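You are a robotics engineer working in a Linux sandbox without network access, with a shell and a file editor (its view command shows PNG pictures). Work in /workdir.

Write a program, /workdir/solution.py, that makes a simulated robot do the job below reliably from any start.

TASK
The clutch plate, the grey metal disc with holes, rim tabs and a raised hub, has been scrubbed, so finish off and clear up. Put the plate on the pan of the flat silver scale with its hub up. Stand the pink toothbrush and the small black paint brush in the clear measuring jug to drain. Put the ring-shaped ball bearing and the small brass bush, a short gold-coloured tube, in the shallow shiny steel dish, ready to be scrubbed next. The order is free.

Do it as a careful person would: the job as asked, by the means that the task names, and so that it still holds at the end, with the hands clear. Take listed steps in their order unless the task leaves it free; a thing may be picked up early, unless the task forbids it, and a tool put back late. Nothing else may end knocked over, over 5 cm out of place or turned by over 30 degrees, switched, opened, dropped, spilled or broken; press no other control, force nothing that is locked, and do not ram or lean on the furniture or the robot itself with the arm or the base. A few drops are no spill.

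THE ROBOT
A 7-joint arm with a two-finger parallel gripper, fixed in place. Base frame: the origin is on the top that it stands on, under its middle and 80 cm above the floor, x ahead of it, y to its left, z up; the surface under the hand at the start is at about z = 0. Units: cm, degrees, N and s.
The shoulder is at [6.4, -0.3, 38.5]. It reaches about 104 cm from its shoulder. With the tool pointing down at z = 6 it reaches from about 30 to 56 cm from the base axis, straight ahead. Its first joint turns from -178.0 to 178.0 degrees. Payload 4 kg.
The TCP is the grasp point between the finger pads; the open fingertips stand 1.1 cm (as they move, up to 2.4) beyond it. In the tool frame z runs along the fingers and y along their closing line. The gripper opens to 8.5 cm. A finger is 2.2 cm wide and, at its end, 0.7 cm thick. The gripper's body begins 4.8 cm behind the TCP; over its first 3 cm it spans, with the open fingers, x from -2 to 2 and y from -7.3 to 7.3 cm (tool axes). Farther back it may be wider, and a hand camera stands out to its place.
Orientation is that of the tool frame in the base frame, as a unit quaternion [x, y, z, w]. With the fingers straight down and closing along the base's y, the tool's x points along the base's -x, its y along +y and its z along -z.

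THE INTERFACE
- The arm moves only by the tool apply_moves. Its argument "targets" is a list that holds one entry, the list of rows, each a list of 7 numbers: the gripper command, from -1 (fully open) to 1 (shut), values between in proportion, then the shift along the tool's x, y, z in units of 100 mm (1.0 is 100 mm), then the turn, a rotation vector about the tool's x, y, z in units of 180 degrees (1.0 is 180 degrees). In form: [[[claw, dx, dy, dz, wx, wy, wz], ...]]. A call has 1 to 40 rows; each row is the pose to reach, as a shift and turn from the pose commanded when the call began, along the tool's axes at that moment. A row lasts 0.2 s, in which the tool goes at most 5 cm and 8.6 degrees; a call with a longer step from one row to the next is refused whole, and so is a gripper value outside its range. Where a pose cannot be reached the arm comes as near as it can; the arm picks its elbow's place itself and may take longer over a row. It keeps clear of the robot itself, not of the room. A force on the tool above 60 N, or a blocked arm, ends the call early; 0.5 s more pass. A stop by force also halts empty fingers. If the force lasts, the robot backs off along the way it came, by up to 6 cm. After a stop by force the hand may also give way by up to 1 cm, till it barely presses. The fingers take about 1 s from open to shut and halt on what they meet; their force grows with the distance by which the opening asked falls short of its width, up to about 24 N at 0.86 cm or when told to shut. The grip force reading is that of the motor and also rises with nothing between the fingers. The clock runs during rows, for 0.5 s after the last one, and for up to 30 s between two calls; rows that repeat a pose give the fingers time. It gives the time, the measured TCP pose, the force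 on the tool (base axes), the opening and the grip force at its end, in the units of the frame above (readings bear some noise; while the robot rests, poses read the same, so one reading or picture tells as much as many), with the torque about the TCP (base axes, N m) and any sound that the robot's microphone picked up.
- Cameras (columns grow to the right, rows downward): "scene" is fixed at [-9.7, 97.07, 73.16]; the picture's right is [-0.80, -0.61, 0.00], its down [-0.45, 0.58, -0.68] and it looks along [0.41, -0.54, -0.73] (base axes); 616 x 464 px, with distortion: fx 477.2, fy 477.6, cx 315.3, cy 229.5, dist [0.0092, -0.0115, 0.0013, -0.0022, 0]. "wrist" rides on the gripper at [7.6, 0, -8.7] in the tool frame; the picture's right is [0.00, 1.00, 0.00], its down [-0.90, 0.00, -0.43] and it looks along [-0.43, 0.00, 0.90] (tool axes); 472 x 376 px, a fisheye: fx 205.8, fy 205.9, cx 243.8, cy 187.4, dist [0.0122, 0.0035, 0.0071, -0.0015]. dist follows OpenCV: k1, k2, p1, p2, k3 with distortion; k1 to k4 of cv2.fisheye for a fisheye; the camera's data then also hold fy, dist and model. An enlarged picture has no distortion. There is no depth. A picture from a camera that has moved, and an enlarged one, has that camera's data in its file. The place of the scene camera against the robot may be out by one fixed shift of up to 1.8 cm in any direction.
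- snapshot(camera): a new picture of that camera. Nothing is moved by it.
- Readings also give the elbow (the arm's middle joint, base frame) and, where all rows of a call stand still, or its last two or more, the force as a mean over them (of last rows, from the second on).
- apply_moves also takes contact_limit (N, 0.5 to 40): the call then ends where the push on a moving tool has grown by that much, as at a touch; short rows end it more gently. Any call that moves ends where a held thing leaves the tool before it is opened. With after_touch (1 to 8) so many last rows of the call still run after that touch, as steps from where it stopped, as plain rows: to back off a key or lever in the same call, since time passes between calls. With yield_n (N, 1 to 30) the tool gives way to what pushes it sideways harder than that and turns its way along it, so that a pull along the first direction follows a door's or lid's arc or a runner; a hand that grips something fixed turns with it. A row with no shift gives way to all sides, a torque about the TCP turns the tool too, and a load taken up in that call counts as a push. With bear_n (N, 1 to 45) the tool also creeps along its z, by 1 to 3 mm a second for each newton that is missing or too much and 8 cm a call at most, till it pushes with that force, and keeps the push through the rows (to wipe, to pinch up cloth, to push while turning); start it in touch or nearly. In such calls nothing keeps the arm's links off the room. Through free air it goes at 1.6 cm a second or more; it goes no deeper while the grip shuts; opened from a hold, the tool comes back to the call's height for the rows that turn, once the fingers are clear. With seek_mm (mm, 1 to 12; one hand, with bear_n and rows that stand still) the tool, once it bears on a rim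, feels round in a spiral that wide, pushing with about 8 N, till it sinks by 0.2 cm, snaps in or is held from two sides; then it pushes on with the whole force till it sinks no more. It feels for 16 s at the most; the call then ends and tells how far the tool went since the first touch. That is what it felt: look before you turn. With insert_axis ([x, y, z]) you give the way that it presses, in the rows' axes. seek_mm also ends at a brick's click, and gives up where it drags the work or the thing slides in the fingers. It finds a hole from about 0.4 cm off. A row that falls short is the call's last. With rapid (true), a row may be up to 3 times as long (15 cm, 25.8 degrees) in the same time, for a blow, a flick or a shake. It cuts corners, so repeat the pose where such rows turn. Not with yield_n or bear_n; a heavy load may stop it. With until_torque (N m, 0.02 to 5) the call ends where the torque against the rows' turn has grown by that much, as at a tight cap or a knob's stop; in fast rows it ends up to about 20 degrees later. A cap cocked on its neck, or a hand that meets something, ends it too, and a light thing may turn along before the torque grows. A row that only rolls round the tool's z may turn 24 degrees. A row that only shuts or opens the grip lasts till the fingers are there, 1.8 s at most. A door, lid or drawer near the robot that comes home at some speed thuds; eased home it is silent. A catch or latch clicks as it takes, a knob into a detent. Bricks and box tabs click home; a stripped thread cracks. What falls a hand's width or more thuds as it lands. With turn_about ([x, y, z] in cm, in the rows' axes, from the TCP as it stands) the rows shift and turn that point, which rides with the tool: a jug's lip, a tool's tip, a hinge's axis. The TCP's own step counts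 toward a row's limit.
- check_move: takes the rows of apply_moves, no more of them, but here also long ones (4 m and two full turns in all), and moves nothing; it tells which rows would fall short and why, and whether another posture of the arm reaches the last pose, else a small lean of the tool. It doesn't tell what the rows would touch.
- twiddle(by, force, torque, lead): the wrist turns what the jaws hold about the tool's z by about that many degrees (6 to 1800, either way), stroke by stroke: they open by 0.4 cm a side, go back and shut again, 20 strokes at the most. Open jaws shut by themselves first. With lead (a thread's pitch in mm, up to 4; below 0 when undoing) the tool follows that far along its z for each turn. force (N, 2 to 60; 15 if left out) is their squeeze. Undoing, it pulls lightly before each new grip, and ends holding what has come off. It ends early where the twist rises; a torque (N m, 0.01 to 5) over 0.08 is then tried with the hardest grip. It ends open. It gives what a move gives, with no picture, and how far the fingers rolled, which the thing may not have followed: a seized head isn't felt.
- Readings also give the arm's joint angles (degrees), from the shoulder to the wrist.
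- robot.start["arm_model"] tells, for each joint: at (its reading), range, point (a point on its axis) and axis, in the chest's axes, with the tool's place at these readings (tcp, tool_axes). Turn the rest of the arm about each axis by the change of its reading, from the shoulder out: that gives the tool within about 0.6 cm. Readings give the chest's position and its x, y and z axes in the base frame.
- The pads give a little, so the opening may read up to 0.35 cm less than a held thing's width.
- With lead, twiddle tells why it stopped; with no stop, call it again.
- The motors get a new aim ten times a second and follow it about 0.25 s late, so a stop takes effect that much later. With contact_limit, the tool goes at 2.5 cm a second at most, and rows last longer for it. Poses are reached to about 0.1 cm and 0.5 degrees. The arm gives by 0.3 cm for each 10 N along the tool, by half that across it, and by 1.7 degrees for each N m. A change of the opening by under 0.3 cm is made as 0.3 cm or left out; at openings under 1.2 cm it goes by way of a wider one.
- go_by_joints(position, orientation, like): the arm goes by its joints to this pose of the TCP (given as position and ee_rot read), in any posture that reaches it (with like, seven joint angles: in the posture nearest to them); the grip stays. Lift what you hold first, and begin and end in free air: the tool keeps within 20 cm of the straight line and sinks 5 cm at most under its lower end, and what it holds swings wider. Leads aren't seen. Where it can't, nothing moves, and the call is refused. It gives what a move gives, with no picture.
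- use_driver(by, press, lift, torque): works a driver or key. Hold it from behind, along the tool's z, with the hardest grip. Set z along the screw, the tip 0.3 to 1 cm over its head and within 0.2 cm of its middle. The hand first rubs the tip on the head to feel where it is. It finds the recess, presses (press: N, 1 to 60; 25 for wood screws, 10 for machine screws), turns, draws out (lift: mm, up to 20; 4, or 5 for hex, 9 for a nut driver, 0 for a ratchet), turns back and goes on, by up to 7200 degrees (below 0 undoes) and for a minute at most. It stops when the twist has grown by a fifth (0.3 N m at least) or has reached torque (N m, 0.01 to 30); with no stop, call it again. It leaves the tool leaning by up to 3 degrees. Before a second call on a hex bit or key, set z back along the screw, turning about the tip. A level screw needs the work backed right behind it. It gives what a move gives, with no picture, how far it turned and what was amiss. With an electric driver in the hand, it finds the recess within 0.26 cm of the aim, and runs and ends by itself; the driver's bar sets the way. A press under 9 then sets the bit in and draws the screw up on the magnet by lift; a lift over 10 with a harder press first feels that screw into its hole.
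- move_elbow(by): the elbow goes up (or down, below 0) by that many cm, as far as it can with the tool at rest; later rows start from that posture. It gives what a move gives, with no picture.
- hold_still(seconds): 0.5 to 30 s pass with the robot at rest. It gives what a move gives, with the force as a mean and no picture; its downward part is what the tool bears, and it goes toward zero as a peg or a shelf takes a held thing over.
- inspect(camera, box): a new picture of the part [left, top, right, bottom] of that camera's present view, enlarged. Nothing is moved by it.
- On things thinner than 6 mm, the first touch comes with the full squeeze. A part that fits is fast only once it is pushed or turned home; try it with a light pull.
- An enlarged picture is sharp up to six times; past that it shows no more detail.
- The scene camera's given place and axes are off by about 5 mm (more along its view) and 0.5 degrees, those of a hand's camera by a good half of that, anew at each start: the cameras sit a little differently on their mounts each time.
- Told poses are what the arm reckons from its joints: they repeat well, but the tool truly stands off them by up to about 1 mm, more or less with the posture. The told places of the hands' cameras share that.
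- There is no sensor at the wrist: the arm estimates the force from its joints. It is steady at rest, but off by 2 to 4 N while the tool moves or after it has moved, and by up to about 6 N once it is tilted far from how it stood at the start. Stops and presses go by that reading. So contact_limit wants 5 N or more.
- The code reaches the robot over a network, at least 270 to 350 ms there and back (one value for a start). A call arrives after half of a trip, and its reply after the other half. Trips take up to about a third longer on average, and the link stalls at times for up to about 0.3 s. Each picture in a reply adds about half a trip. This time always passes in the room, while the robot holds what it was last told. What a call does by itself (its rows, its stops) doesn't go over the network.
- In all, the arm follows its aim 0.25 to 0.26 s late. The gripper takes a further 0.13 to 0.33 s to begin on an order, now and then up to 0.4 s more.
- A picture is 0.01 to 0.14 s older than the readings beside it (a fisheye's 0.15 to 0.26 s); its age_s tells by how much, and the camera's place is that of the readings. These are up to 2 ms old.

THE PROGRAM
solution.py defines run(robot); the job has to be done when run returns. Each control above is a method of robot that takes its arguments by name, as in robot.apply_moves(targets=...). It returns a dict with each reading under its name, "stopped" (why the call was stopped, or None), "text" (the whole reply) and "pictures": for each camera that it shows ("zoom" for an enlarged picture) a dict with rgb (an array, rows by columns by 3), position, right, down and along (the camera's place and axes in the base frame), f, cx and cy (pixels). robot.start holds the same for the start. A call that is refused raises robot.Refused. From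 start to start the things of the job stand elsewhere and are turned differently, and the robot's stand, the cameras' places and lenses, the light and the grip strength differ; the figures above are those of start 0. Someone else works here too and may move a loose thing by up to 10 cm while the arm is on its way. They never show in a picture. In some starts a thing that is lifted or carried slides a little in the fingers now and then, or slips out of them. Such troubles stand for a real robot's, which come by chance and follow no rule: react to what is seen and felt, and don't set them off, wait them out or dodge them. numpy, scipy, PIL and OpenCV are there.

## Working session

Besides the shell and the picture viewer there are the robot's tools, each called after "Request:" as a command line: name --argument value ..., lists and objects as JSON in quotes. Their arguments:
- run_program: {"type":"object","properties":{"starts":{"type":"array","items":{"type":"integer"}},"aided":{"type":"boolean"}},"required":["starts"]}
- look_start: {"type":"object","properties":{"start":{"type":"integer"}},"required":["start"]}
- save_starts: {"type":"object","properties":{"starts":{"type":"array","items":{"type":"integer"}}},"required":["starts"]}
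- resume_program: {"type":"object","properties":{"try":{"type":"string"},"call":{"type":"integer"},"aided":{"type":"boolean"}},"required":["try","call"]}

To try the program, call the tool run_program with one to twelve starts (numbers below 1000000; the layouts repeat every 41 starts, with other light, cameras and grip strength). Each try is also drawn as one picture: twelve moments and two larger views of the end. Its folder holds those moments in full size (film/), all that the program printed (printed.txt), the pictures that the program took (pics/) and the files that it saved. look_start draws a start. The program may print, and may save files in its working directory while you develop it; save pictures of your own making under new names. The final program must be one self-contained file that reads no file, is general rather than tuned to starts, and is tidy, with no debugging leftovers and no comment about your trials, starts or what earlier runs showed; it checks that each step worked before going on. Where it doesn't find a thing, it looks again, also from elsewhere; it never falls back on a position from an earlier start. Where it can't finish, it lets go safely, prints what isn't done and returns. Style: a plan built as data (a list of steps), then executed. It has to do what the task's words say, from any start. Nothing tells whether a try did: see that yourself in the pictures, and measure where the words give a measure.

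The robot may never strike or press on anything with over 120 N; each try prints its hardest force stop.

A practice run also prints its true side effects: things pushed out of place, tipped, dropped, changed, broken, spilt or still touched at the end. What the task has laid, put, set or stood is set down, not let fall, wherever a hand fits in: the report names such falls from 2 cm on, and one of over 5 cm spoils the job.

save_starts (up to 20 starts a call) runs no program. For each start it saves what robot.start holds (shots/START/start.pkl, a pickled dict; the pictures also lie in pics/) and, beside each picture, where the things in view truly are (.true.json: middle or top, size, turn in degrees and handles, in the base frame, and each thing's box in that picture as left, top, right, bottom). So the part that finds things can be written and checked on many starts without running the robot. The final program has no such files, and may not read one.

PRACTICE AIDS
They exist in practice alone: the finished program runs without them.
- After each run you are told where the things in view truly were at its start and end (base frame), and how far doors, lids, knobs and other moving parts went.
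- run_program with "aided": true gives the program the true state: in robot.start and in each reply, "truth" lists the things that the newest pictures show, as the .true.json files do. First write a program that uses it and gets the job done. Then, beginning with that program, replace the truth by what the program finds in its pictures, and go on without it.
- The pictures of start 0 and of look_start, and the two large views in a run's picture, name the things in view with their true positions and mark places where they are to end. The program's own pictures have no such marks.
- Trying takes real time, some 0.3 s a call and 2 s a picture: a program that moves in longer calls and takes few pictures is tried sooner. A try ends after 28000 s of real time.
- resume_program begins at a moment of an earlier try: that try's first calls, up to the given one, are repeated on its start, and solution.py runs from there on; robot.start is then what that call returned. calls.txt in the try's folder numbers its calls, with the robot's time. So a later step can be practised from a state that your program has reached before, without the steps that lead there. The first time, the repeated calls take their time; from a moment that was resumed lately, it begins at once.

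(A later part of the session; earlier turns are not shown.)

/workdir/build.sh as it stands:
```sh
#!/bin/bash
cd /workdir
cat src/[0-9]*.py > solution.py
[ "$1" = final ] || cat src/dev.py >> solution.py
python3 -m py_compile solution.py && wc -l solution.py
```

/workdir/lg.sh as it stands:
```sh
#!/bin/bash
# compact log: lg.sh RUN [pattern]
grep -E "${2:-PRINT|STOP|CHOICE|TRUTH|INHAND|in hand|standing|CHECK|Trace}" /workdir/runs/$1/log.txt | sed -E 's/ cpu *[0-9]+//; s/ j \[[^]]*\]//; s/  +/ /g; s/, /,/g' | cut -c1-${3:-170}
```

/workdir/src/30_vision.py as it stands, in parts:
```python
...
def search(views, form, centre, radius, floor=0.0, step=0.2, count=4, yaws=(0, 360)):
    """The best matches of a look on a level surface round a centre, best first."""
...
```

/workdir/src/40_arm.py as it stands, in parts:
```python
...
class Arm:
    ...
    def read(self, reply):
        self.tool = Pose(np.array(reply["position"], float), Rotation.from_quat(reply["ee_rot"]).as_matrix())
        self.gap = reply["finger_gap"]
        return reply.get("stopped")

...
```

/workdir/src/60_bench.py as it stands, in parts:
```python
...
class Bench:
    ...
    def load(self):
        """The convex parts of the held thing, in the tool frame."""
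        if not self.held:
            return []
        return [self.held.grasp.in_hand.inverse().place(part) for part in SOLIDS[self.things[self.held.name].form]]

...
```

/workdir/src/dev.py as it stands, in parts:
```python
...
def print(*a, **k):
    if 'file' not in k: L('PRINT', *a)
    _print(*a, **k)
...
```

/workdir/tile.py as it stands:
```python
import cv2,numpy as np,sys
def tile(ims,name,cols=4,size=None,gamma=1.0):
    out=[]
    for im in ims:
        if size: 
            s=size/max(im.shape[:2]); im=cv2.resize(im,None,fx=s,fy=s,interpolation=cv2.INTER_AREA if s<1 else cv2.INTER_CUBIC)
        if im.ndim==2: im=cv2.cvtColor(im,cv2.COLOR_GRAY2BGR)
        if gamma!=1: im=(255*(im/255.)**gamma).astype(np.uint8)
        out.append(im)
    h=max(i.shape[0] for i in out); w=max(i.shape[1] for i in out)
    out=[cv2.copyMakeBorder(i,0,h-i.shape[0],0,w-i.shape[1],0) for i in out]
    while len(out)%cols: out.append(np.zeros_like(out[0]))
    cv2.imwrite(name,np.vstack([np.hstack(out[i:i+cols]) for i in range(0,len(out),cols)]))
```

Request:
run_program --starts '[100,101,102,103,104,105,106]'

```text
start 100: the program ran to its end; ended at 598 s after 340 calls; force stops 0; side effects: none; picture: runs/025_start100/film.png
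truly, at the start (base frame, cm): clutch plate middle [46.5, 42.4, 1.7], turned 101.0 degrees; parts scale pan top [44.8, 60.0, 1.8], turned -90.0 degrees; toothbrush middle [44.1, 21.9, 0.7], turned 125.0 degrees; measuring jug middle [29.0, 6.5, 7.3], turned -90.0 degrees; oil brush middle [61.8, 28.4, 0.7], turned -117.0 degrees; ball bearing middle [25.4, 46.1, 0.8], turned -72.0 degrees; bolt dish middle [18.3, 65.0, 2.1], turned 134.0 degrees; brass bush middle [29.9, 33.7, 1.1], turned 98.0 degrees
truly, at the end (base frame, cm): clutch plate middle [44.5, 59.7, 3.5], turned 115.0 degrees; parts scale pan top [44.8, 60.0, 1.8], turned -90.0 degrees; toothbrush middle [28.8, 9.1, 8.6], turned 168.0 degrees; measuring jug middle [29.0, 6.5, 7.3], turned -90.0 degrees; oil brush middle [26.4, 8.0, 8.7], turned 0.0 degrees; ball bearing middle [18.4, 66.0, 2.2], turned -41.0 degrees; bolt dish middle [18.3, 65.0, 2.1], turned 134.0 degrees; brass bush middle [17.9, 61.1, 2.5], turned 117.0 degrees
truly, parts that move: parts scale tare button slides from 0 (shut) to 2 (open) mm: -0 at the start, -0 to -0 on the way, -0 at the end
Done: put the brass bush in the steel dish
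Done: put the ball bearing in the steel dish
Done: put the clutch plate on the scale's pan, hub up
Done: stand the paint brush in the jug
Done: stand the toothbrush in the jug

start 101: the program ran to its end; ended at 638 s after 340 calls; force stops 0; side effects: none; picture: runs/025_start101/film.png
truly, at the start (base frame, cm): clutch plate middle [39.7, 36.9, 1.7], turned 162.0 degrees; parts scale pan top [44.8, 55.0, 1.8], turned -90.0 degrees; toothbrush middle [44.1, 16.9, 0.7], turned 125.0 degrees; measuring jug middle [29.0, 1.5, 7.3], turned -90.0 degrees; oil brush middle [63.8, 23.5, 0.7], turned 98.0 degrees; ball bearing middle [20.5, 30.2, 0.8], turned 64.0 degrees; bolt dish middle [17.0, 62.0, 2.1], turned -105.0 degrees; brass bush middle [19.7, 46.1, 1.1], turned 25.0 degrees; parts scale tare button middle [34.4, 49.5, 1.9], slid to -0.0 (shut 0.0, open 0.2); parts scale middle [43.0, 55.0, 0.9], turned -90.0 degrees
truly, at the end (base frame, cm): clutch plate middle [44.9, 55.0, 3.5], turned 177.0 degrees; parts scale pan top [44.8, 55.0, 1.8], turned -90.0 degrees; toothbrush middle [30.1, 4.9, 8.5], turned 111.0 degrees; measuring jug middle [29.0, 1.5, 7.3], turned -90.0 degrees; oil brush middle [26.7, 3.0, 8.6], turned 2.0 degrees; ball bearing middle [17.1, 60.9, 2.2], turned 94.0 degrees; bolt dish middle [17.0, 62.0, 2.1], turned -105.0 degrees; brass bush middle [17.7, 65.7, 2.5], turned 52.0 degrees
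truly, parts that move: parts scale tare button slides from 0 (shut) to 2 (open) mm: -0 at the start, -0 to -0 on the way, -0 at the end
Done: put the brass bush in the steel dish
Done: put the ball bearing in the steel dish
Done: put the clutch plate on the scale's pan, hub up
Done: stand the paint brush in the jug
Done: stand the toothbrush in the jug

start 102: the program ran to its end; ended at 558 s after 326 calls; force stops 0; side effects: none; picture: runs/025_start102/film.png
truly, at the start (base frame, cm): clutch plate middle [45.9, 45.1, 1.7], turned 135.0 degrees; parts scale pan top [44.8, 65.0, 1.8], turned -90.0 degrees; toothbrush middle [44.1, 26.9, 0.7], turned 125.0 degrees; measuring jug middle [29.0, 11.5, 7.3], turned -90.0 degrees; oil brush middle [62.6, 43.5, 0.7], turned 60.0 degrees; ball bearing middle [27.1, 50.8, 0.8], turned -138.0 degrees; bolt dish middle [18.8, 69.3, 2.1], turned 13.0 degrees; brass bush middle [20.4, 37.5, 1.1], turned 97.0 degrees
truly, at the end (base frame, cm): clutch plate middle [44.5, 64.8, 3.5], turned 149.0 degrees; parts scale pan top [44.8, 65.0, 1.8], turned -90.0 degrees; toothbrush middle [28.0, 13.1, 9.2], turned -148.0 degrees; measuring jug middle [29.0, 11.5, 7.3], turned -90.0 degrees; oil brush middle [27.1, 11.4, 8.6], turned 31.0 degrees; ball bearing middle [19.0, 70.3, 2.2], turned -109.0 degrees; bolt dish middle [18.8, 69.3, 2.1], turned 13.0 degrees; brass bush middle [18.5, 65.4, 2.5], turned 96.0 degrees
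truly, parts that move: parts scale tare button slides from 0 (shut) to 2 (open) mm: -0 at the start, -0 to -0 on the way, -0 at the end
Done: put the brass bush in the steel dish
Done: put the ball bearing in the steel dish
Done: put the clutch plate on the scale's pan, hub up
Done: stand the paint brush in the jug
Done: stand the toothbrush in the jug

start 103: the program ran to its end; ended at 674 s after 390 calls; force stops 0; side effects: none; picture: runs/025_start103/film.png
truly, at the start (base frame, cm): clutch plate middle [65.1, 7.6, 1.7], turned 99.0 degrees; parts scale pan top [81.2, 17.8, 1.8], turned -135.0 degrees; toothbrush middle [53.7, -8.6, 0.7], turned 80.0 degrees; measuring jug middle [36.6, -5.4, 7.3], turned 51.0 degrees; oil brush middle [78.2, -8.3, 0.7], turned -122.0 degrees; ball bearing middle [45.3, 12.7, 0.8], turned 180.0 degrees; bolt dish middle [68.2, 41.8, 2.1], turned 161.0 degrees; brass bush middle [57.7, 25.5, 1.1], turned -75.0 degrees; exhaust stub middle [70.6, -35.4, 7.5], turned -135.0 degrees; fan cowl middle [31.1, -31.1, 2.3], turned -105.0 degrees; 14 mm T wrench middle [67.0, -49.9, 21.1], turned -135.0 degrees
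truly, at the end (base frame, cm): clutch plate middle [80.9, 18.1, 3.5], turned 98.0 degrees; parts scale pan top [81.2, 17.8, 1.8], turned -135.0 degrees; toothbrush middle [35.8, -5.9, 8.5], turned 130.0 degrees; measuring jug middle [36.6, -5.4, 7.3], turned 51.0 degrees; oil brush middle [33.6, -5.0, 8.7], turned -29.0 degrees; ball bearing middle [69.1, 42.5, 2.2], turned -170.0 degrees; bolt dish middle [68.2, 41.8, 2.1], turned 161.0 degrees; brass bush middle [65.1, 39.9, 2.5], turned -75.0 degrees
truly, parts that move: parts scale tare button slides from 0 (shut) to 2 (open) mm: -0 at the start, -0 to -0 on the way, -0 at the end
Setback: the arm stopped short (stopped in row 5: the held thing left the tool; the commanded pose is now the measured one).
Setback: the arm stopped short (stopped in row 19: the held thing left the tool; the commanded pose is now the measured one).
Done: put the brass bush in the steel dish
Done: put the ball bearing in the steel dish
Done: put the clutch plate on the scale's pan, hub up
Done: stand the paint brush in the jug
Done: stand the toothbrush in the jug

start 104: the program ran to its end; ended at 600 s after 331 calls; force stops 0; side effects: none; picture: runs/025_start104/film.png
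truly, at the start (base frame, cm): clutch plate middle [45.8, 40.5, 1.7], turned -132.0 degrees; parts scale pan top [44.8, 60.0, 1.8], turned -90.0 degrees; toothbrush middle [44.1, 21.9, 0.7], turned 125.0 degrees; measuring jug middle [29.0, 6.5, 7.3], turned -90.0 degrees; oil brush middle [63.6, 24.8, 0.7], turned 85.0 degrees; ball bearing middle [16.9, 39.7, 0.8], turned -107.0 degrees; bolt dish middle [17.9, 60.3, 2.1], turned -77.0 degrees; brass bush middle [30.3, 25.1, 1.1], turned 124.0 degrees; parts scale tare button middle [34.4, 54.5, 1.9], slid to -0.0 (shut 0.0, open 0.2)
truly, at the end (base frame, cm): clutch plate middle [45.0, 59.8, 3.5], turned -117.0 degrees; parts scale pan top [44.8, 60.0, 1.8], turned -90.0 degrees; toothbrush middle [28.2, 8.0, 8.5], turned -163.0 degrees; measuring jug middle [29.0, 6.5, 7.3], turned -90.0 degrees; oil brush middle [27.3, 6.3, 8.6], turned 32.0 degrees; ball bearing middle [18.2, 61.6, 2.2], turned -92.0 degrees; bolt dish middle [17.9, 60.3, 2.1], turned -77.0 degrees; brass bush middle [17.4, 56.6, 2.5], turned 154.0 degrees
truly, parts that move: parts scale tare button slides from 0 (shut) to 2 (open) mm: -0 at the start, -0 to -0 on the way, -0 at the end
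Done: put the brass bush in the steel dish
Done: put the ball bearing in the steel dish
Done: put the clutch plate on the scale's pan, hub up
Done: stand the paint brush in the jug
Done: stand the toothbrush in the jug

start 105: the program ran to its end; ended at 577 s after 336 calls; force stops 0; side effects: none; picture: runs/025_start105/film.png
truly, at the start (base frame, cm): clutch plate middle [40.2, 49.7, 1.7], turned 85.0 degrees; parts scale pan top [44.8, 70.0, 1.8], turned -90.0 degrees; toothbrush middle [44.1, 31.9, 0.7], turned 125.0 degrees; measuring jug middle [27.4, 20.1, 7.3], turned -174.0 degrees; oil brush middle [58.9, 44.4, 0.7], turned 119.0 degrees; ball bearing middle [22.3, 56.2, 0.8], turned 156.0 degrees; bolt dish middle [16.7, 73.8, 2.1], turned -104.0 degrees; brass bush middle [28.2, 54.7, 1.1], turned 169.0 degrees
truly, at the end (base frame, cm): clutch plate middle [44.3, 70.2, 3.5], turned 85.0 degrees; parts scale pan top [44.8, 70.0, 1.8], turned -90.0 degrees; toothbrush middle [28.3, 19.8, 8.5], turned -129.0 degrees; measuring jug middle [27.4, 20.1, 7.3], turned -174.0 degrees; oil brush middle [28.8, 17.5, 8.7], turned 90.0 degrees; ball bearing middle [16.3, 75.7, 2.2], turned 172.0 degrees; bolt dish middle [16.7, 73.8, 2.1], turned -104.0 degrees; brass bush middle [15.8, 70.3, 2.5], turned -117.0 degrees
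truly, parts that move: parts scale tare button slides from 0 (shut) to 2 (open) mm: -0 at the start, -0 to -0 on the way, -0 at the end
Done: put the brass bush in the steel dish
Done: put the ball bearing in the steel dish
Done: put the clutch plate on the scale's pan, hub up
Done: stand the paint brush in the jug
Done: stand the toothbrush in the jug

start 106: the program ran to its end; ended at 852 s after 493 calls; force stops 0; side effects: none; picture: runs/025_start106/film.png
truly, at the start (base frame, cm): clutch plate middle [71.1, 3.8, 1.7], turned -49.0 degrees; parts scale pan top [81.2, 17.8, 1.8], turned -135.0 degrees; toothbrush middle [53.7, -8.6, 0.7], turned 80.0 degrees; measuring jug middle [32.2, -8.8, 7.3], turned -135.0 degrees; oil brush middle [69.3, -18.8, 0.7], turned 96.0 degrees; ball bearing middle [45.4, 18.0, 0.8], turned 56.0 degrees; bolt dish middle [65.5, 42.4, 2.1], turned 8.0 degrees; brass bush middle [42.2, 1.1, 1.1], turned 84.0 degrees
truly, at the end (base frame, cm): clutch plate middle [80.8, 18.0, 3.5], turned -35.0 degrees; parts scale pan top [81.2, 17.8, 1.8], turned -135.0 degrees; toothbrush middle [36.4, -4.9, 9.6], turned 54.0 degrees; measuring jug middle [32.2, -8.8, 7.3], turned -135.0 degrees; oil brush middle [30.9, -9.5, 8.8], turned 29.0 degrees; ball bearing middle [63.8, 41.2, 2.2], turned 61.0 degrees; bolt dish middle [65.5, 42.4, 2.1], turned 8.0 degrees; brass bush middle [68.5, 44.4, 2.5], turned -170.0 degrees
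truly, parts that move: parts scale tare button slides from 0 (shut) to 2 (open) mm: -0 at the start, -0 to -0 on the way, -0 at the end
Setback: the arm stopped short (stopped in row 5: the held thing left the tool; the commanded pose is now the measured one).
Setback: the arm stopped short (stopped in row 9: the held thing left the tool; the commanded pose is now the measured one).
Setback: the arm stopped short (stopped in row 7: the held thing left the tool; the commanded pose is now the measured one).
Setback: the arm stopped short (None).
Setback: the arm stopped short (stopped in row 6: the held thing left the tool; the commanded pose is now the measured one).
Done: put the brass bush in the steel dish
Done: put the ball bearing in the steel dish
Done: put the clutch plate on the scale's pan, hub up
Done: stand the paint brush in the jug
Done: stand the toothbrush in the jug
```

View /workdir/runs/025_start106/film.png

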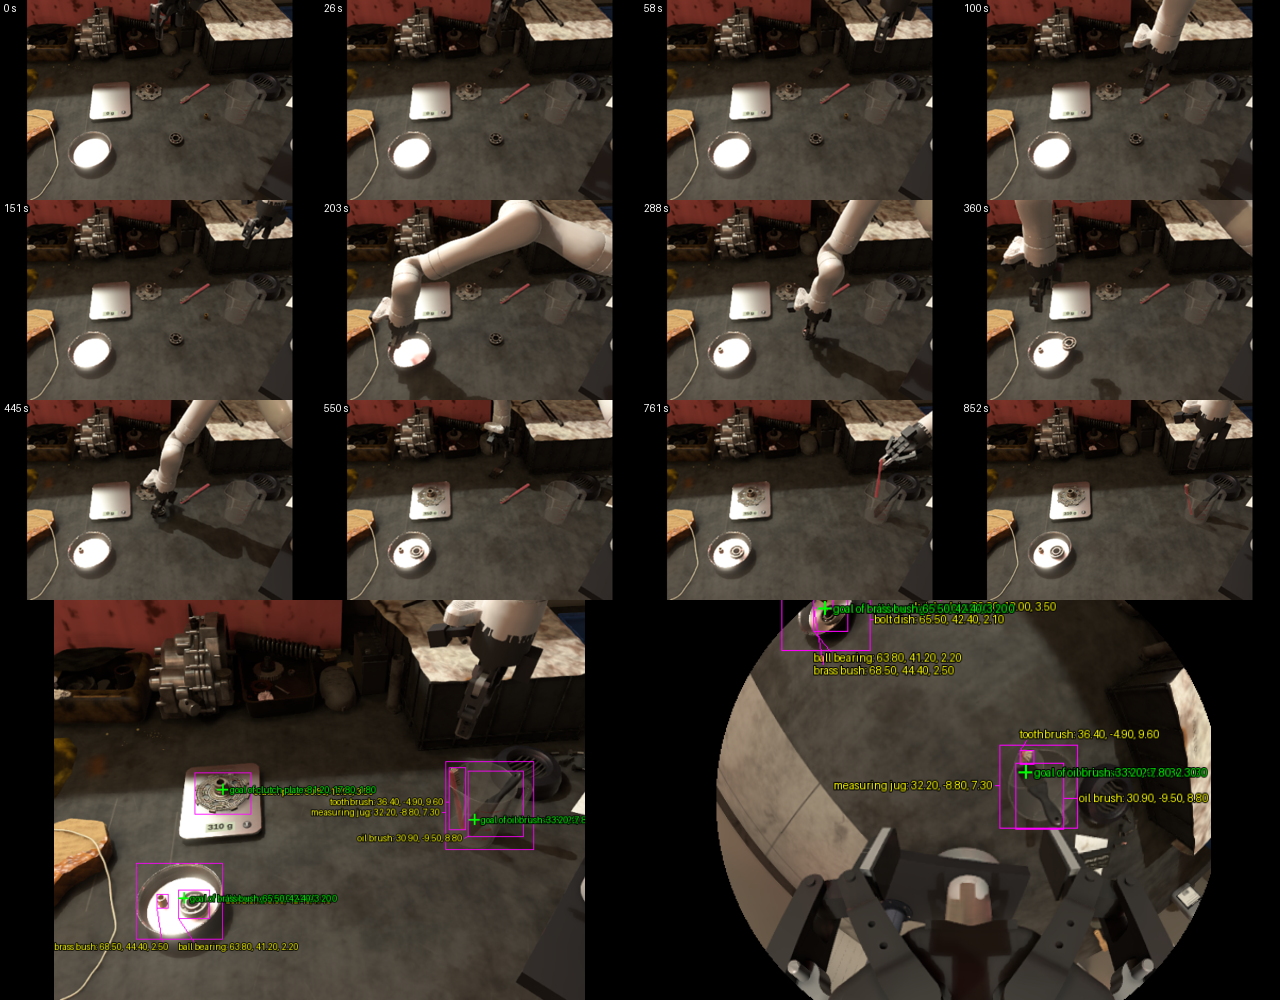

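```bash
cd /workdir && ls runs/025_start106 && head -c 1500 runs/025_start106/calls.txt; echo; grep -n -i -E "stop|left the" runs/025_start106/calls.txt | cut -c1-220 | head -20; ls runs/025_start106/film
```

```text
calls.txt
film
film.png
pics
printed.txt
solution.py
1 1.3 s apply_moves
2 9.7 s go_by_joints
3 10.0 s check_move
4 13.1 s apply_moves
5 13.4 s inspect
6 13.9 s inspect
7 14.4 s inspect
8 14.9 s inspect
9 16.0 s check_move
10 18.4 s apply_moves
11 18.8 s inspect
12 19.3 s inspect
13 19.8 s inspect
14 20.2 s inspect
15 21.4 s check_move
16 23.8 s apply_moves
17 24.1 s inspect
18 24.6 s inspect
19 25.1 s inspect
20 25.6 s inspect
21 26.6 s check_move
22 29.0 s apply_moves
23 29.3 s inspect
24 29.8 s inspect
25 30.3 s inspect
26 30.8 s inspect
27 31.7 s check_move
28 34.2 s apply_moves
29 34.5 s inspect
30 35.0 s inspect
31 35.5 s inspect
32 36.0 s inspect
33 36.9 s check_move
34 39.4 s apply_moves
35 39.7 s inspect
36 40.2 s inspect
37 40.8 s inspect
38 41.3 s inspect
39 42.3 s check_move
40 44.7 s apply_moves
41 45.1 s inspect
42 45.6 s inspect
43 46.1 s inspect
44 46.6 s inspect
45 47.5 s check_move
46 50.4 s apply_moves
47 50.7 s inspect
48 51.2 s inspect
49 52.0 s check_move
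50 54.2 s apply_moves
51 54.6 s inspect
52 55.1 s inspect
53 55.8 s check_move
54 58.1 s apply_moves
55 58.4 s inspect
56 58.9 s inspect
57 59.6 s check_move
58 61.8 s apply_moves
59 62.1 s inspect
60 62.6 s inspect
61 63.4 s check_move
62 65.6 s apply_moves
63 66.0 s inspect
64 66.5 s inspect
65 78.4 s check_move
66 81.8 s apply_moves
67 82.2 s inspect
68 84.0 s check_move
69 86.9 s apply_moves
70 87.2 s inspect
71 99.7 s check_move
72 103.3 s apply_moves
73 103.6 s inspect
74 104.2 s inspect
75 104.7 s inspect
76 105.2 s inspect
77 128.8 s check_move
78
00_0s.png
01_26s.png
02_58s.png
03_100s.png
04_151s.png
05_203s.png
06_288s.png
07_360s.png
08_445s.png
09_550s.png
10_761s.png
11_852s.png
```

```bash
cd /workdir && cp solution.py final_v1.py && ./build.sh
```

```text
1389 solution.py
```

Request:
run_program --starts '[106,103,77]' --aided true

```text
start 106: the program ran to its end; ended at 644 s after 375 calls; force stops 0; side effects: none; picture: runs/026_start106/film.png
truly, at the start (base frame, cm): clutch plate middle [71.1, 3.8, 1.7], turned -49.0 degrees; parts scale pan top [81.2, 17.8, 1.8], turned -135.0 degrees; toothbrush middle [53.7, -8.6, 0.7], turned 80.0 degrees; measuring jug middle [32.2, -8.8, 7.3], turned -135.0 degrees; oil brush middle [69.3, -18.8, 0.7], turned 96.0 degrees; ball bearing middle [45.4, 18.0, 0.8], turned 56.0 degrees; bolt dish middle [65.5, 42.4, 2.1], turned 8.0 degrees; brass bush middle [42.2, 1.1, 1.1], turned 84.0 degrees
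truly, at the end (base frame, cm): clutch plate middle [80.7, 17.9, 3.5], turned -35.0 degrees; parts scale pan top [81.2, 17.8, 1.8], turned -135.0 degrees; toothbrush middle [36.8, -2.5, 9.9], turned 51.0 degrees; measuring jug middle [32.2, -8.8, 7.3], turned -135.0 degrees; oil brush middle [31.1, -9.5, 8.7], turned 30.0 degrees; ball bearing middle [66.4, 42.8, 2.2], turned 56.0 degrees; bolt dish middle [65.5, 42.4, 2.1], turned 8.0 degrees; brass bush middle [62.5, 40.1, 2.5], turned 100.0 degrees
truly, parts that move: parts scale tare button slides from 0 (shut) to 2 (open) mm: -0 at the start, -0 to -0 on the way, -0 at the end
Setback: the arm stopped short (stopped in row 6: the held thing left the tool; the commanded pose is now the measured one).
Done: put the brass bush in the steel dish
Done: put the ball bearing in the steel dish
Done: put the clutch plate on the scale's pan, hub up
Done: stand the paint brush in the jug
Done: stand the toothbrush in the jug

start 103: the program ran to its end; ended at 757 s after 447 calls; force stops 0; side effects: none; picture: runs/026_start103/film.png
truly, at the start (base frame, cm): clutch plate middle [65.1, 7.6, 1.7], turned 99.0 degrees; parts scale pan top [81.2, 17.8, 1.8], turned -135.0 degrees; toothbrush middle [53.7, -8.6, 0.7], turned 80.0 degrees; measuring jug middle [36.6, -5.4, 7.3], turned 51.0 degrees; oil brush middle [78.2, -8.3, 0.7], turned -122.0 degrees; ball bearing middle [45.3, 12.7, 0.8], turned 180.0 degrees; bolt dish middle [68.2, 41.8, 2.1], turned 161.0 degrees; brass bush middle [57.7, 25.5, 1.1], turned -75.0 degrees; exhaust stub middle [70.6, -35.4, 7.5], turned -135.0 degrees; fan cowl middle [31.1, -31.1, 2.3], turned -105.0 degrees; 14 mm T wrench middle [67.0,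 -49.9, 21.1], turned -135.0 degrees
truly, at the end (base frame, cm): clutch plate middle [80.8, 18.1, 3.5], turned 101.0 degrees; parts scale pan top [81.2, 17.8, 1.8], turned -135.0 degrees; toothbrush middle [33.1, -7.8, 9.0], turned 135.0 degrees; measuring jug middle [36.6, -5.4, 7.3], turned 51.0 degrees; oil brush middle [34.4, -5.3, 8.4], turned -26.0 degrees; ball bearing middle [69.0, 42.5, 2.2], turned -169.0 degrees; bolt dish middle [68.2, 41.8, 2.1], turned 161.0 degrees; brass bush middle [65.2, 39.9, 2.5], turned -33.0 degrees
truly, parts that move: parts scale tare button slides from 0 (shut) to 2 (open) mm: -0 at the start, -0 to -0 on the way, -0 at the end
Setback: the arm stopped short (stopped in row 6: the held thing left the tool; the commanded pose is now the measured one).
Setback: the arm stopped short (stopped in row 5: the held thing left the tool; the commanded pose is now the measured one).
Setback: the arm stopped short (stopped in row 4: the held thing left the tool; the commanded pose is now the measured one).
Done: put the brass bush in the steel dish
Done: put the ball bearing in the steel dish
Done: put the clutch plate on the scale's pan, hub up
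Done: stand the paint brush in the jug
Done: stand the toothbrush in the jug

start 77: the program ran to its end; ended at 660 s after 370 calls; force stops 0; side effects: none; picture: runs/026_start77/film.png
truly, at the start (base frame, cm): clutch plate middle [40.9, 45.3, 1.7], turned -134.0 degrees; parts scale pan top [44.8, 65.0, 1.8], turned -90.0 degrees; toothbrush middle [44.1, 26.9, 0.7], turned 125.0 degrees; measuring jug middle [29.0, 11.5, 7.3], turned -90.0 degrees; oil brush middle [59.1, 33.5, 0.7], turned -121.0 degrees; ball bearing middle [23.2, 37.1, 0.8], turned -99.0 degrees; bolt dish middle [16.9, 63.5, 2.1], turned -104.0 degrees; brass bush middle [32.0, 33.2, 1.1], turned 100.0 degrees
truly, at the end (base frame, cm): clutch plate middle [44.4, 65.1, 3.5], turned -134.0 degrees; parts scale pan top [44.8, 65.0, 1.8], turned -90.0 degrees; toothbrush middle [28.1, 12.2, 8.6], turned 155.0 degrees; measuring jug middle [29.0, 11.5, 7.3], turned -90.0 degrees; oil brush middle [26.6, 14.6, 8.8], turned -31.0 degrees; ball bearing middle [16.5, 62.2, 2.2], turned -67.0 degrees; bolt dish middle [16.9, 63.5, 2.1], turned -104.0 degrees; brass bush middle [17.1, 67.2, 2.5], turned 132.0 degrees
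truly, parts that move: parts scale tare button slides from 0 (shut) to 2 (open) mm: -0 at the start, -0 to -0 on the way, -0 at the end
Setback: the arm stopped short (stopped in row 5: the held thing left the tool; the commanded pose is now the measured one).
Setback: the arm stopped short (stopped in row 4: the held thing left the tool; the commanded pose is now the measured one).
Done: put the brass bush in the steel dish
Done: put the ball bearing in the steel dish
Done: put the clutch plate on the scale's pan, hub up
Done: stand the paint brush in the jug
Done: stand the toothbrush in the jug
```

View /workdir/runs/026_start106/film.png

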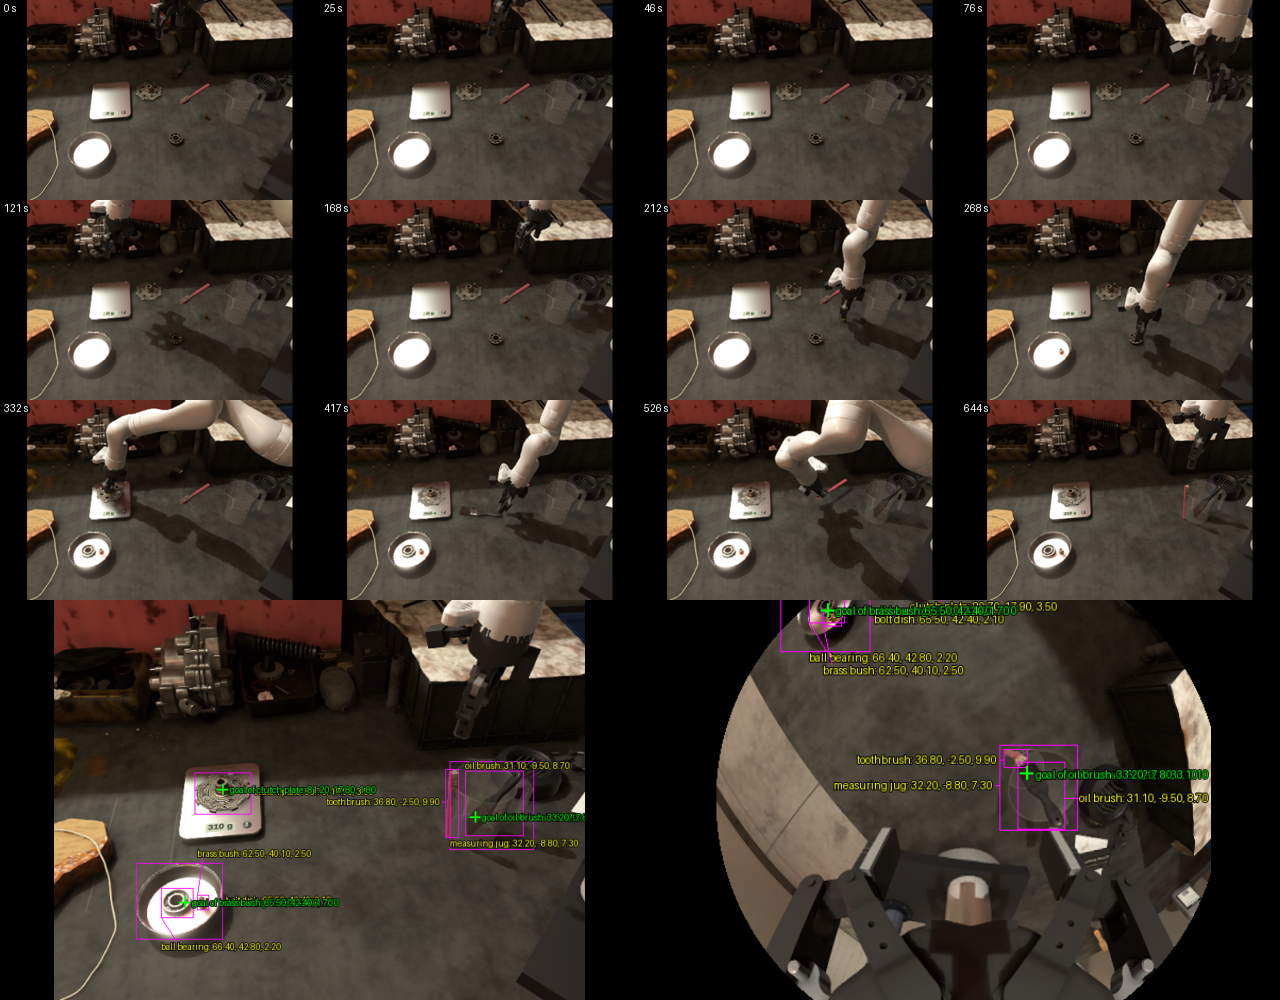

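```bash
cd /workdir && ./lg.sh 026_start106 "" 200 | tail -32
```

```text
[241 398s] move 13cl [60.9,12.4,2.4] gap 4.09 40N Fz 1.4 INHAND [0.11,-0.04,0.08] tilt 1/0
[242 400s] move 4 [60.9,12.4,2.2] gap 5.43 0N Fz -0.5 INHAND [0.11,-0.03,0.19] tilt 0/0
[244 404s] CHOICE paint brush final cost 0.18 tilt 20 at [7.0,-0.0,2.8] width 2.3
[258 429s] move 6 [50.9,6.6,7.3] gap 2.49 40N Fz -1.2 INHAND [0.04,0.03,0.03] tilt 0/0
[260 429s] in hand 36 ([0.0,-0.0,0.0],[0.0,0.0,0.0])
[262 440s] move 23 [32.8,-8.5,35.6] gap 2.49 40N Fz -3.0 INHAND [-0.04,0.02,-0.02] tilt 77/77
[266 440s] in hand 38 ([0.0,-0.0,0.0],[0.0,0.0,0.0])
[267 445s] move 3 [32.8,-8.6,35.7] gap 2.49 40N Fz -1.7 INHAND [0.01,0.01,-0.02] tilt 77/77
[272 456s] move 20cl [32.8,-8.5,26.9] gap 2.49 40N Fz -3.0 INHAND [0.01,0.0,-0.05] tilt 77/77
[273 460s] move 19cl [32.7,-8.5,18.6] gap 2.49 40N Fz -2.0 INHAND [0.04,0.0,-0.03] tilt 77/77
[274 463s] move 11cl [32.8,-8.5,16.6] gap 2.49 40N Fz -0.5 INHAND [-0.07,0.06,-0.02] tilt 77/77
[275 465s] move 4 [32.8,-8.5,16.6] gap 3.75 0N Fz -0.2 INHAND [-0.22,0.03,-1.57] tilt 69/77
[289 488s] standing 42 paint brush 0.72 at [30.9,-9.8,8.4] yaw -149 lean 20 | err [-0.15,-0.34] yaw 1 z 8.7 tilt 69
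[289 488s] CHOICE toothbrush final cost 0.56 tilt 30 at [8.0,-0.0,2.8] width 1.5
[303 518s] move 6 [55.4,1.9,7.3] gap 1.6 40N Fz 0.7 INHAND [0.02,-0.03,-0.09] tilt 2/0
[305 518s] in hand 45 ([0.03,-0.0,-0.18],[0.0,-1.5,-0.0])
[307 530s] move 16 [50.4,-7.1,25.3] gap 1.57 40N Fz 0.6 INHAND [2.81,-0.08,-5.57] tilt 73/21
[308 534s] move 15 [35.0,-6.8,37.3] gap 1.57 40N Fz -2.5 INHAND [2.86,-0.16,-5.64] tilt 136/85
[314 534s] in hand 48 UNSEEN
[315 544s] move 3 [34.7,-6.6,37.4] gap 1.57 40N Fz -2.0 INHAND [2.9,-0.15,-5.65] tilt 136/85
[318 550s] move 20cl [34.7,-6.5,28.6] gap 1.57 40N Fz -2.0 INHAND [2.91,-0.05,-5.6] tilt 136/85
[319 555s] move 19cl [34.7,-6.6,20.3] gap 1.57 40N Fz -1.1 INHAND [2.89,-0.13,-5.57] tilt 136/85
[320 558s] move 11cl [34.8,-6.6,18.3] gap 1.57 39N Fz -3.6 INHAND [2.84,-0.13,-5.56] tilt 136/85
[321 560s] move 4 [34.8,-6.6,18.3] gap 2.83 0N Fz -3.5 INHAND [0.13,0.26,-3.28] tilt 82/85
[336 586s] standing 51 toothbrush 0.92 at [37.2,-2.5,9.8] yaw 39 lean 6 | err [0.4,-0.04] yaw -12 z 9.9 tilt 82
[363 626s] standing 59 paint brush 0.74 at [31.0,-9.8,8.4] yaw -150 lean 21 | err [-0.15,-0.31] yaw -0 z 8.7 tilt 69
[375 643s] standing 61 toothbrush 0.93 at [37.2,-2.6,9.8] yaw 39 lean 6 | err [0.39,-0.07] yaw -12 z 9.9 tilt 82
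[375 643s] PRINT Done: put the brass bush in the steel dish
[375 643s] PRINT Done: put the ball bearing in the steel dish
[375 643s] PRINT Done: put the clutch plate on the scale's pan,hub up
[375 643s] PRINT Done: stand the paint brush in the jug
[375 643s] PRINT Done: stand the toothbrush in the jug
```

```bash
cd /workdir && python3 - <<'E'
import re,glob,ast
import numpy as np
n=0
for f in sorted(glob.glob('runs/01[89]_*/log.txt')+glob.glob('runs/02[0-9]_*/log.txt')):
    lines=open(f).read().split('\n')
    last=None
    for i,l in enumerate(lines):
        if 'CHOICE' in l: thing=l.split('CHOICE')[1].split(' final')[0].split(' STAG')[0].strip(); last=None
        m=re.search(r'\[ *(\d+).*move (\S+) (\[.*?\]).*INHAND (\[.*?\]) tilt (\d+)/(\d+)',l)
        if m and ' 0N' not in l and 'STOP' not in l:
            off=np.array(ast.literal_eval(m[4]))
            if last is not None and np.linalg.norm(off-last)>0.7: print(f[5:-8],m[1],thing,m[2],m[3],last,'->',off,m[5],m[6])
            if last is None and np.linalg.norm(off)>0.7: print(f[5:-8],m[1],thing,m[2],m[3],'first',off,m[5],m[6])
            last=off
        if 'in hand' in l:
            n+=1
            if 'UNSEEN' in l: print(f[5:-8],'UNSEEN',l[:30])
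print(n)
E
```

```text
018_start14 273 toothbrush 6 [37.1,41.4,7.2] first [-1.01  0.02 -0.08] 1 0
020_start63 305 paint brush 6 [39.8,31.5,7.2] first [-0.83  0.23  0.05] 0 0
020_start63 313 paint brush 4 [26.7,7.8,34.2] [-0.97 -0.02 -0.71] -> [-0.34  0.16  0.74] 70 77
020_start63 344 toothbrush 6 [37.2,31.4,7.2] first [-0.99 -0.02  0.05] 1 0
021_start68 297 paint brush 3 [29.1,-8.5,33.4] [-0.2  -0.02 -1.07] -> [-0.33  0.32 -0.19] 78 77
021_start72 278 toothbrush 6 [37.7,40.9,7.3] first [-0.31  0.08 -1.84] 9 0
021_start72 300 toothbrush 4 [30.4,16.3,35.4] [-0.4   0.01 -1.55] -> [-0.31 -0.18 -0.25] 74 77
021_start73 302 toothbrush 6 [38.7,40.2,7.3] first [ 0.74 -0.04 -0.08] 5 0
022_start77 182 bearing 15 [16.4,62.0,8.0] [ 0.12 -0.12 -0.  ] -> [ 0.06 -0.1  -0.79] 1 0
022_start77 303 paint brush 3 [28.5,13.5,35.7] [-0.11  0.07 -0.43] -> [-0.42  0.45  0.29] 76 77
022_start78 250 paint brush 15 [23.3,18.8,36.4] [-0.01 -0.27  0.37] -> [-0.03 -0.24 -0.5 ] 81 77
022_start78 255 paint brush 3 [22.6,18.6,36.4] [-0.03 -0.24 -0.5 ] -> [-0.06 -0.19  0.23] 75 77
022_start79 267 paint brush 23 [32.5,-8.2,35.7] [-0.46  0.18  0.07] -> [-0.38  0.08 -0.64] 82 77
022_start79 274 paint brush 3 [32.0,-8.7,35.9] [-0.38  0.08 -0.64] -> [-0.52  0.27  0.09] 77 77
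024_start95 104 bush 5 [42.5,18.6,7.0] first [-0.52 -0.03 -0.57] 2 0
024_start99 148 bearing 15 [68.7,43.2,8.3] [ 0.05 -0.06 -0.06] -> [-0.01 -0.03 -0.77] 0 1
026_start106 307 toothbrush 16 [50.4,-7.1,25.3] [ 0.02 -0.03 -0.09] -> [ 2.81 -0.08 -5.57] 73 21
026_start106 UNSEEN [314   534s cpu 136] in hand 4
105
```

```bash
cd /workdir && cat kk.py; ls runs/026_start106/ | grep -E "held|stand"; for r in runs/01[89]_* runs/02[0-9]_*; do [ -f $r/log.txt ] && grep -H "left the tool" $r/log.txt | grep -v PRINT | sed -E 's/runs\///; s/\/log.txt//; s/ cpu *[0-9]+//; s/ j \[[^]]*\]//; s/STOP.*//' | cut -c1-130; done
```

```text
import pickle,glob,sys,time,os
os.chdir('/workdir')
for f in sorted(glob.glob('src/[0-9]*.py')): exec(open(f).read())
from tile import tile
class FakeArm(Arm):
    def __init__(s,d): s.tool=Pose(*d['tool']); s.gap=d['gap']; s.pics=d['pics']
    def box_round(s,p): return None
    def pictures(s,b,t): return s.pics
def load(run,n):
    d=pickle.load(open(glob.glob(f'runs/{run}/k{n:03d}_*.pkl')[0],'rb'))
    b=Bench.__new__(Bench); b.arm=FakeArm(d); b.things={k:Match(v[0],Pose(*v[1]),v[2]) for k,v in d['things'].items()}
    b.held=None; b.load=lambda:d['load']
    c=f'runs/{run}/clutter.npy'; b.clutter=np.load(c).astype(float) if os.path.exists(c) else np.zeros((0,3))
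    return b,d
def draw(view,probes,pose):
    im=view.grain.copy()
    im=cv2.cvtColor(im,cv2.COLOR_GRAY2BGR); im[view.seen==128]//=3
    for (u,v),w in zip(view.pixels(pose.place(probes[:,:3])),probes[:,6:].sum(1)): cv2.circle(im,(int(u),int(v)),1,(0,255,0) if w>0 else (0,0,255),-1)
    return im
k036_held_paintbrush.pkl
k038_held_paintbrush.pkl
k042_stand_paintbrush.pkl
k045_held_toothbrush.pkl
k048_held_toothbrush.pkl
k051_stand_toothbrush.pkl
k059_stand_paintbrush.pkl
k061_stand_toothbrush.pkl
020_start61:[164   285s]   move 6 [45.3,44.6,8.0] gap 0.0 8N Fz 1.1 INHAND [-0.25, 0.01, -4.56] tilt 0/0 
020_start63:[139   273s]   move 11 [17.7,54.4,8.2] gap 2.39 1N Fz 0.4 INHAND [-6.37, -0.39, -5.91] tilt 0/0 
020_start63:[281   495s]   move 6 [40.8,32.4,7.3] gap 0.0 18N Fz -0.2 INHAND [-1.24, 0.04, -4.44] tilt 0/0 
020_start66:[141   260s]   move 10 [19.4,78.6,8.0] gap 0.0 21N Fz -1.5 INHAND [-0.25, 0.24, -4.12] tilt 0/0 
021_start68:[164   283s]   move 11 [71.4,6.0,7.4] gap 0.0 30N Fz -2.3 INHAND [-6.29, -5.92, -3.12] tilt 9/0 
021_start72:[210   368s]   move 18 [38.7,49.2,4.9] gap 1.96 1N Fz 0.6 INHAND [-4.68, 3.32, -2.47] tilt 0/0 
021_start74:[233   431s]   move 6 [29.7,44.1,7.3] gap 0.0 16N Fz -2.8 INHAND [0.3, -0.14, -4.49] tilt 0/0 
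021_start74:[256   480s]   move 6 [26.3,43.8,7.2] gap 0.0 18N Fz -2.1 INHAND [-1.51, -0.34, -4.4] tilt 0/0 
021_start74:[282   543s]   move 13 [30.2,23.5,30.7] gap 0.0 30N Fz -1.0 INHAND [-23.54, -9.62, -2.3] tilt 26/56 
022_start77:[163   293s]   move 5 [28.1,30.9,6.7] gap 4.1 0N Fz -0.3 INHAND [0.25, 0.14, -4.4] tilt 0/0 
022_start77:[249   432s]   move 5 [60.1,36.2,7.1] gap 0.0 21N Fz -2.5 INHAND [0.75, -0.29, -4.5] tilt 0/0 
022_start78:[141   249s]   move 21 [33.4,48.4,8.5] gap 3.23 1N Fz 1.3 INHAND [-3.78, 3.21, -6.2] tilt 0/3 
022_start79:[175   294s]   move 6 [65.5,6.1,8.1] gap 0.0 9N Fz -1.8 INHAND [0.82, 0.03, -4.52] tilt 0/0 
024_start99:[129   236s]   move 6 [44.0,18.0,6.9] gap 3.93 1N Fz -1.0 INHAND [0.38, -0.27, -4.44] tilt 0/0 
026_start103:[189   304s]   move 6 [63.0,7.7,8.1] gap 0.0 7N Fz -1.2 INHAND [0.48, -0.24, -4.52] tilt 0/0 
026_start103:[209   338s]   move 11 [71.3,11.8,7.8] gap 0.0 20N Fz 0.6 INHAND [-6.24, -2.11, -4.28] tilt 0/0 
026_start103:[306   495s]   move 6 [51.7,8.0,6.8] gap 0.0 22N Fz -3.7 INHAND [-2.4, -0.27, -4.07] tilt 0/0 
026_start106:[104   187s]   move 6 [41.6,2.8,7.2] gap 0.0 27N Fz -0.1 INHAND [-0.73, 0.03, -4.4] tilt 0/0 
026_start77:[125   220s]   move 5 [22.7,37.3,6.7] gap 4.1 0N Fz -1.1 INHAND [-0.22, 0.03, -4.47] tilt 0/0 
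026_start77:[236   416s]   move 20 [43.8,35.3,16.0] gap 0.0 23N Fz -0.2 INHAND [1.34, -0.82, -13.38] tilt 0/2 
```

```bash
cd /workdir && python3 - <<'E'
import pickle,cv2,numpy as np
ims=[]
for k in ('k061_stand_toothbrush','k048_held_toothbrush'):
    d=pickle.load(open(f'runs/026_start106/{k}.pkl','rb'))
    print(k,len(d['pics']),[p['rgb'].shape for p in d['pics']], d['things']['jug'][1][0], d['truth']['toothbrush'], d['truth']['measuring jug'])
    for p in d['pics'][-2:]:
        im=p['rgb'][...,::-1]; s=520/im.shape[0]; ims.append(cv2.resize(im,None,fx=s,fy=s)[:520])
f=cv2.imread('runs/026_start106/film/11_644s.png'); print(f.shape)
c=f[150:320,430:600]; ims.append(cv2.resize(c,(520,520),interpolation=cv2.INTER_CUBIC))
im=np.hstack([np.pad(i,((0,520-i.shape[0]),(0,4),(0,0))) for i in ims]); im=(255*(im/255)**0.65).astype(np.uint8)
cv2.imwrite('my/p106.png',im); print(im.shape)
E
```

```text
k061_stand_toothbrush 2 [(472, 472, 3), (472, 472, 3)] [33.457643   -7.86440973  0.        ] {'name': 'toothbrush', 'centre': [36.8, -2.5, 9.9], 'size': [19.0, 1.6, 1.5], 'yaw': 51.0, 'tilt': 82, 'foot_top_z': [0.4, 19.4]} {'name': 'measuring jug', 'centre': [32.2, -8.8, 7.3], 'size': [17.3, 12.0, 14.5], 'yaw': -135.0, 'tilt': 0, 'foot_top_z': [0.0, 14.5], 'handles': [[26.5, -14.5, 8.0]]}
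k048_held_toothbrush 2 [(472, 472, 3), (472, 472, 3)] [33.132643   -7.58940973  0.        ] {'name': 'toothbrush', 'centre': [38.7, -0.7, 31.5], 'size': [19.0, 1.6, 1.5], 'yaw': -120.0, 'tilt': 136, 'foot_top_z': [24.4, 38.6]} {'name': 'measuring jug', 'centre': [32.2, -8.8, 7.3], 'size': [17.3, 12.0, 14.5], 'yaw': -135.0, 'tilt': 0, 'foot_top_z': [0.0, 14.5], 'handles': [[26.5, -14.5, 8.0]]}
(400, 640, 3)
(520, 2620, 3)
```

View /workdir/my/p106.png

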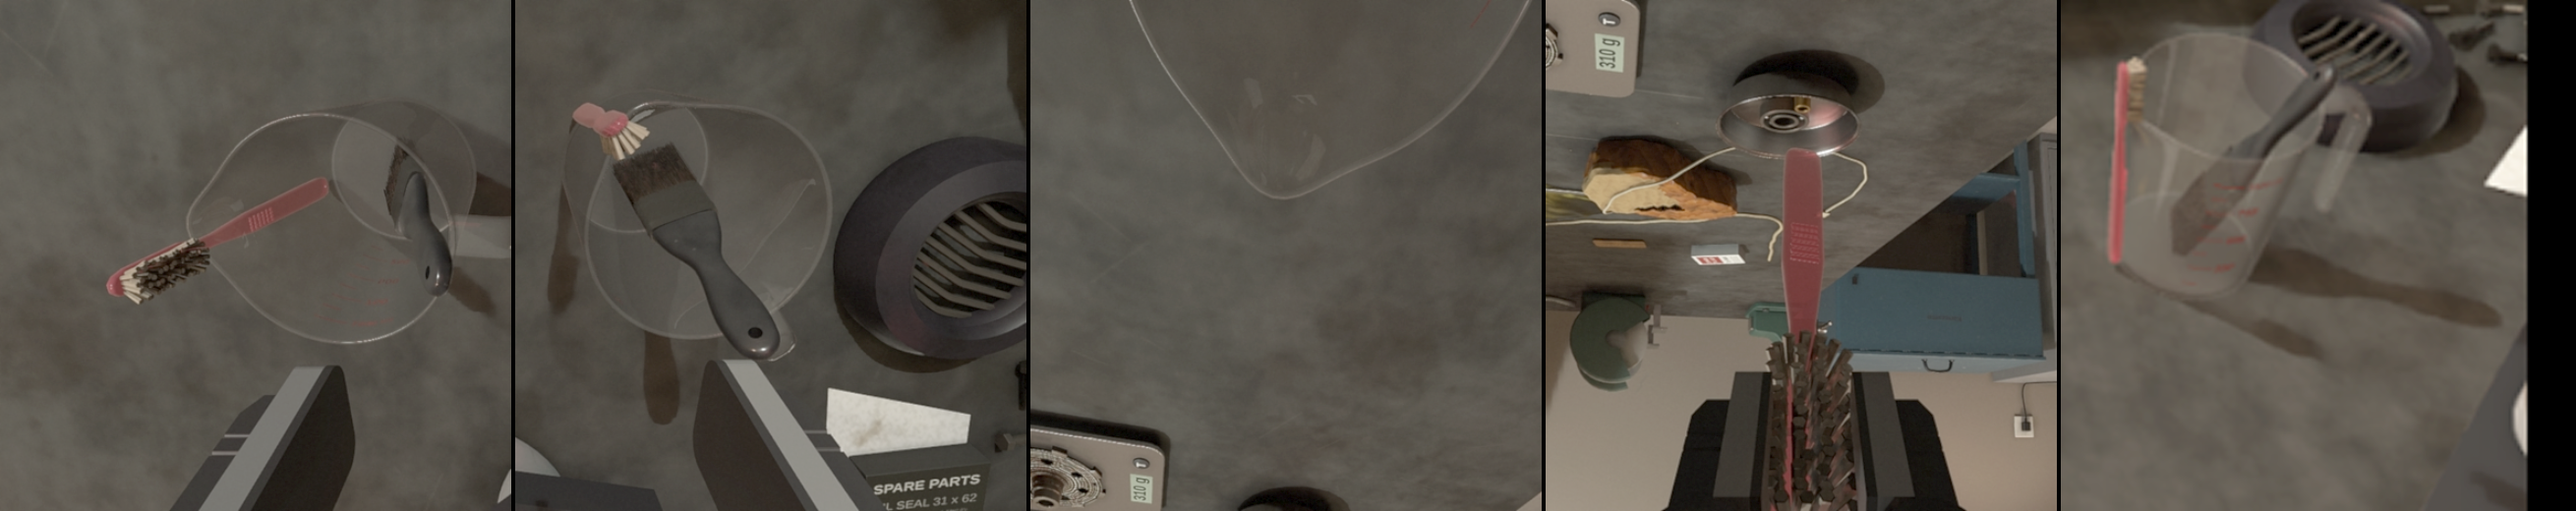

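```bash
cd /workdir && python3 - <<'E'
import re,glob,ast,pickle
import numpy as np
rows=[]
for f in sorted(glob.glob('runs/01[89]_*/log.txt')+glob.glob('runs/02[0-9]_*/log.txt')):
    for l in open(f):
        m=re.search(r'standing (\d+) (toothbrush|paint brush) (\S+) at (\[.*?\]) yaw (\S+)(?: lean (\d+))?.*z (\S+) tilt (\S+)',l)
        if m and m[6]:
            d=pickle.load(open(glob.glob(f[:-8]+f'/k{int(m[1]):03d}_*')[0],'rb'))
            jug=d['things']['jug'][1][0]
            at=np.array(ast.literal_eval(m[4])); yaw=np.radians(float(m[5])); lean=np.radians(float(m[6]))
            half=9.5 if m[2]=='toothbrush' else 8.8
            h=np.array([np.cos(yaw),np.sin(yaw)])
            foot=at[:2]-half*np.sin(lean)*h-jug[:2]; top=foot+14.1*np.tan(lean)*h
            rows.append((np.linalg.norm(foot),np.linalg.norm(top),f[5:-8],m[2],m[3],m[6],m[7],m[8]))
rows.sort(reverse=True)
for r in rows[:14]: print('%.2f %.2f'%r[:2],*r[2:])
print(len(rows)); print(np.percentile([r[1] for r in rows],[0,5,50,95,100]))
for n in ('toothbrush','paint brush'): print(n,np.sort([float(r[4]) for r in rows if r[3]==n])[:12])
E
```

```text
5.59 7.01 026_start106 toothbrush 0.92 6 9.9 82
5.51 6.93 026_start106 toothbrush 0.93 6 9.9 82
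4.62 4.39 021_start73 toothbrush 0.90 32 8.5 83
4.60 4.37 021_start73 toothbrush 0.91 32 8.5 83
4.50 5.16 024_start99 toothbrush 0.74 34 8.5 74
4.46 5.19 024_start99 toothbrush 0.73 34 8.5 74
4.34 4.81 018_start50 toothbrush 0.91 31 8.6 99
4.32 4.84 018_start50 toothbrush 0.91 31 8.6 99
4.32 5.98 021_start74 paint brush 0.24 7 0.7 0
4.32 5.98 021_start74 paint brush 0.24 7 0.7 0
4.26 5.32 021_start72 toothbrush 0.84 34 8.5 56
4.23 4.83 020_start62 toothbrush 0.82 32 8.5 55
4.23 5.32 020_start61 toothbrush 0.82 34 8.5 82
4.21 5.34 020_start61 toothbrush 0.82 34 8.5 82
142
[4.16324995 4.627013   5.51643189 6.37184271 7.53209719]
toothbrush [0.73 0.74 0.77 0.78 0.79 0.79 0.8  0.81 0.81 0.81 0.81 0.82]
paint brush [0.24 0.24 0.37 0.38 0.41 0.42 0.45 0.46 0.47 0.48 0.49 0.5 ]
```

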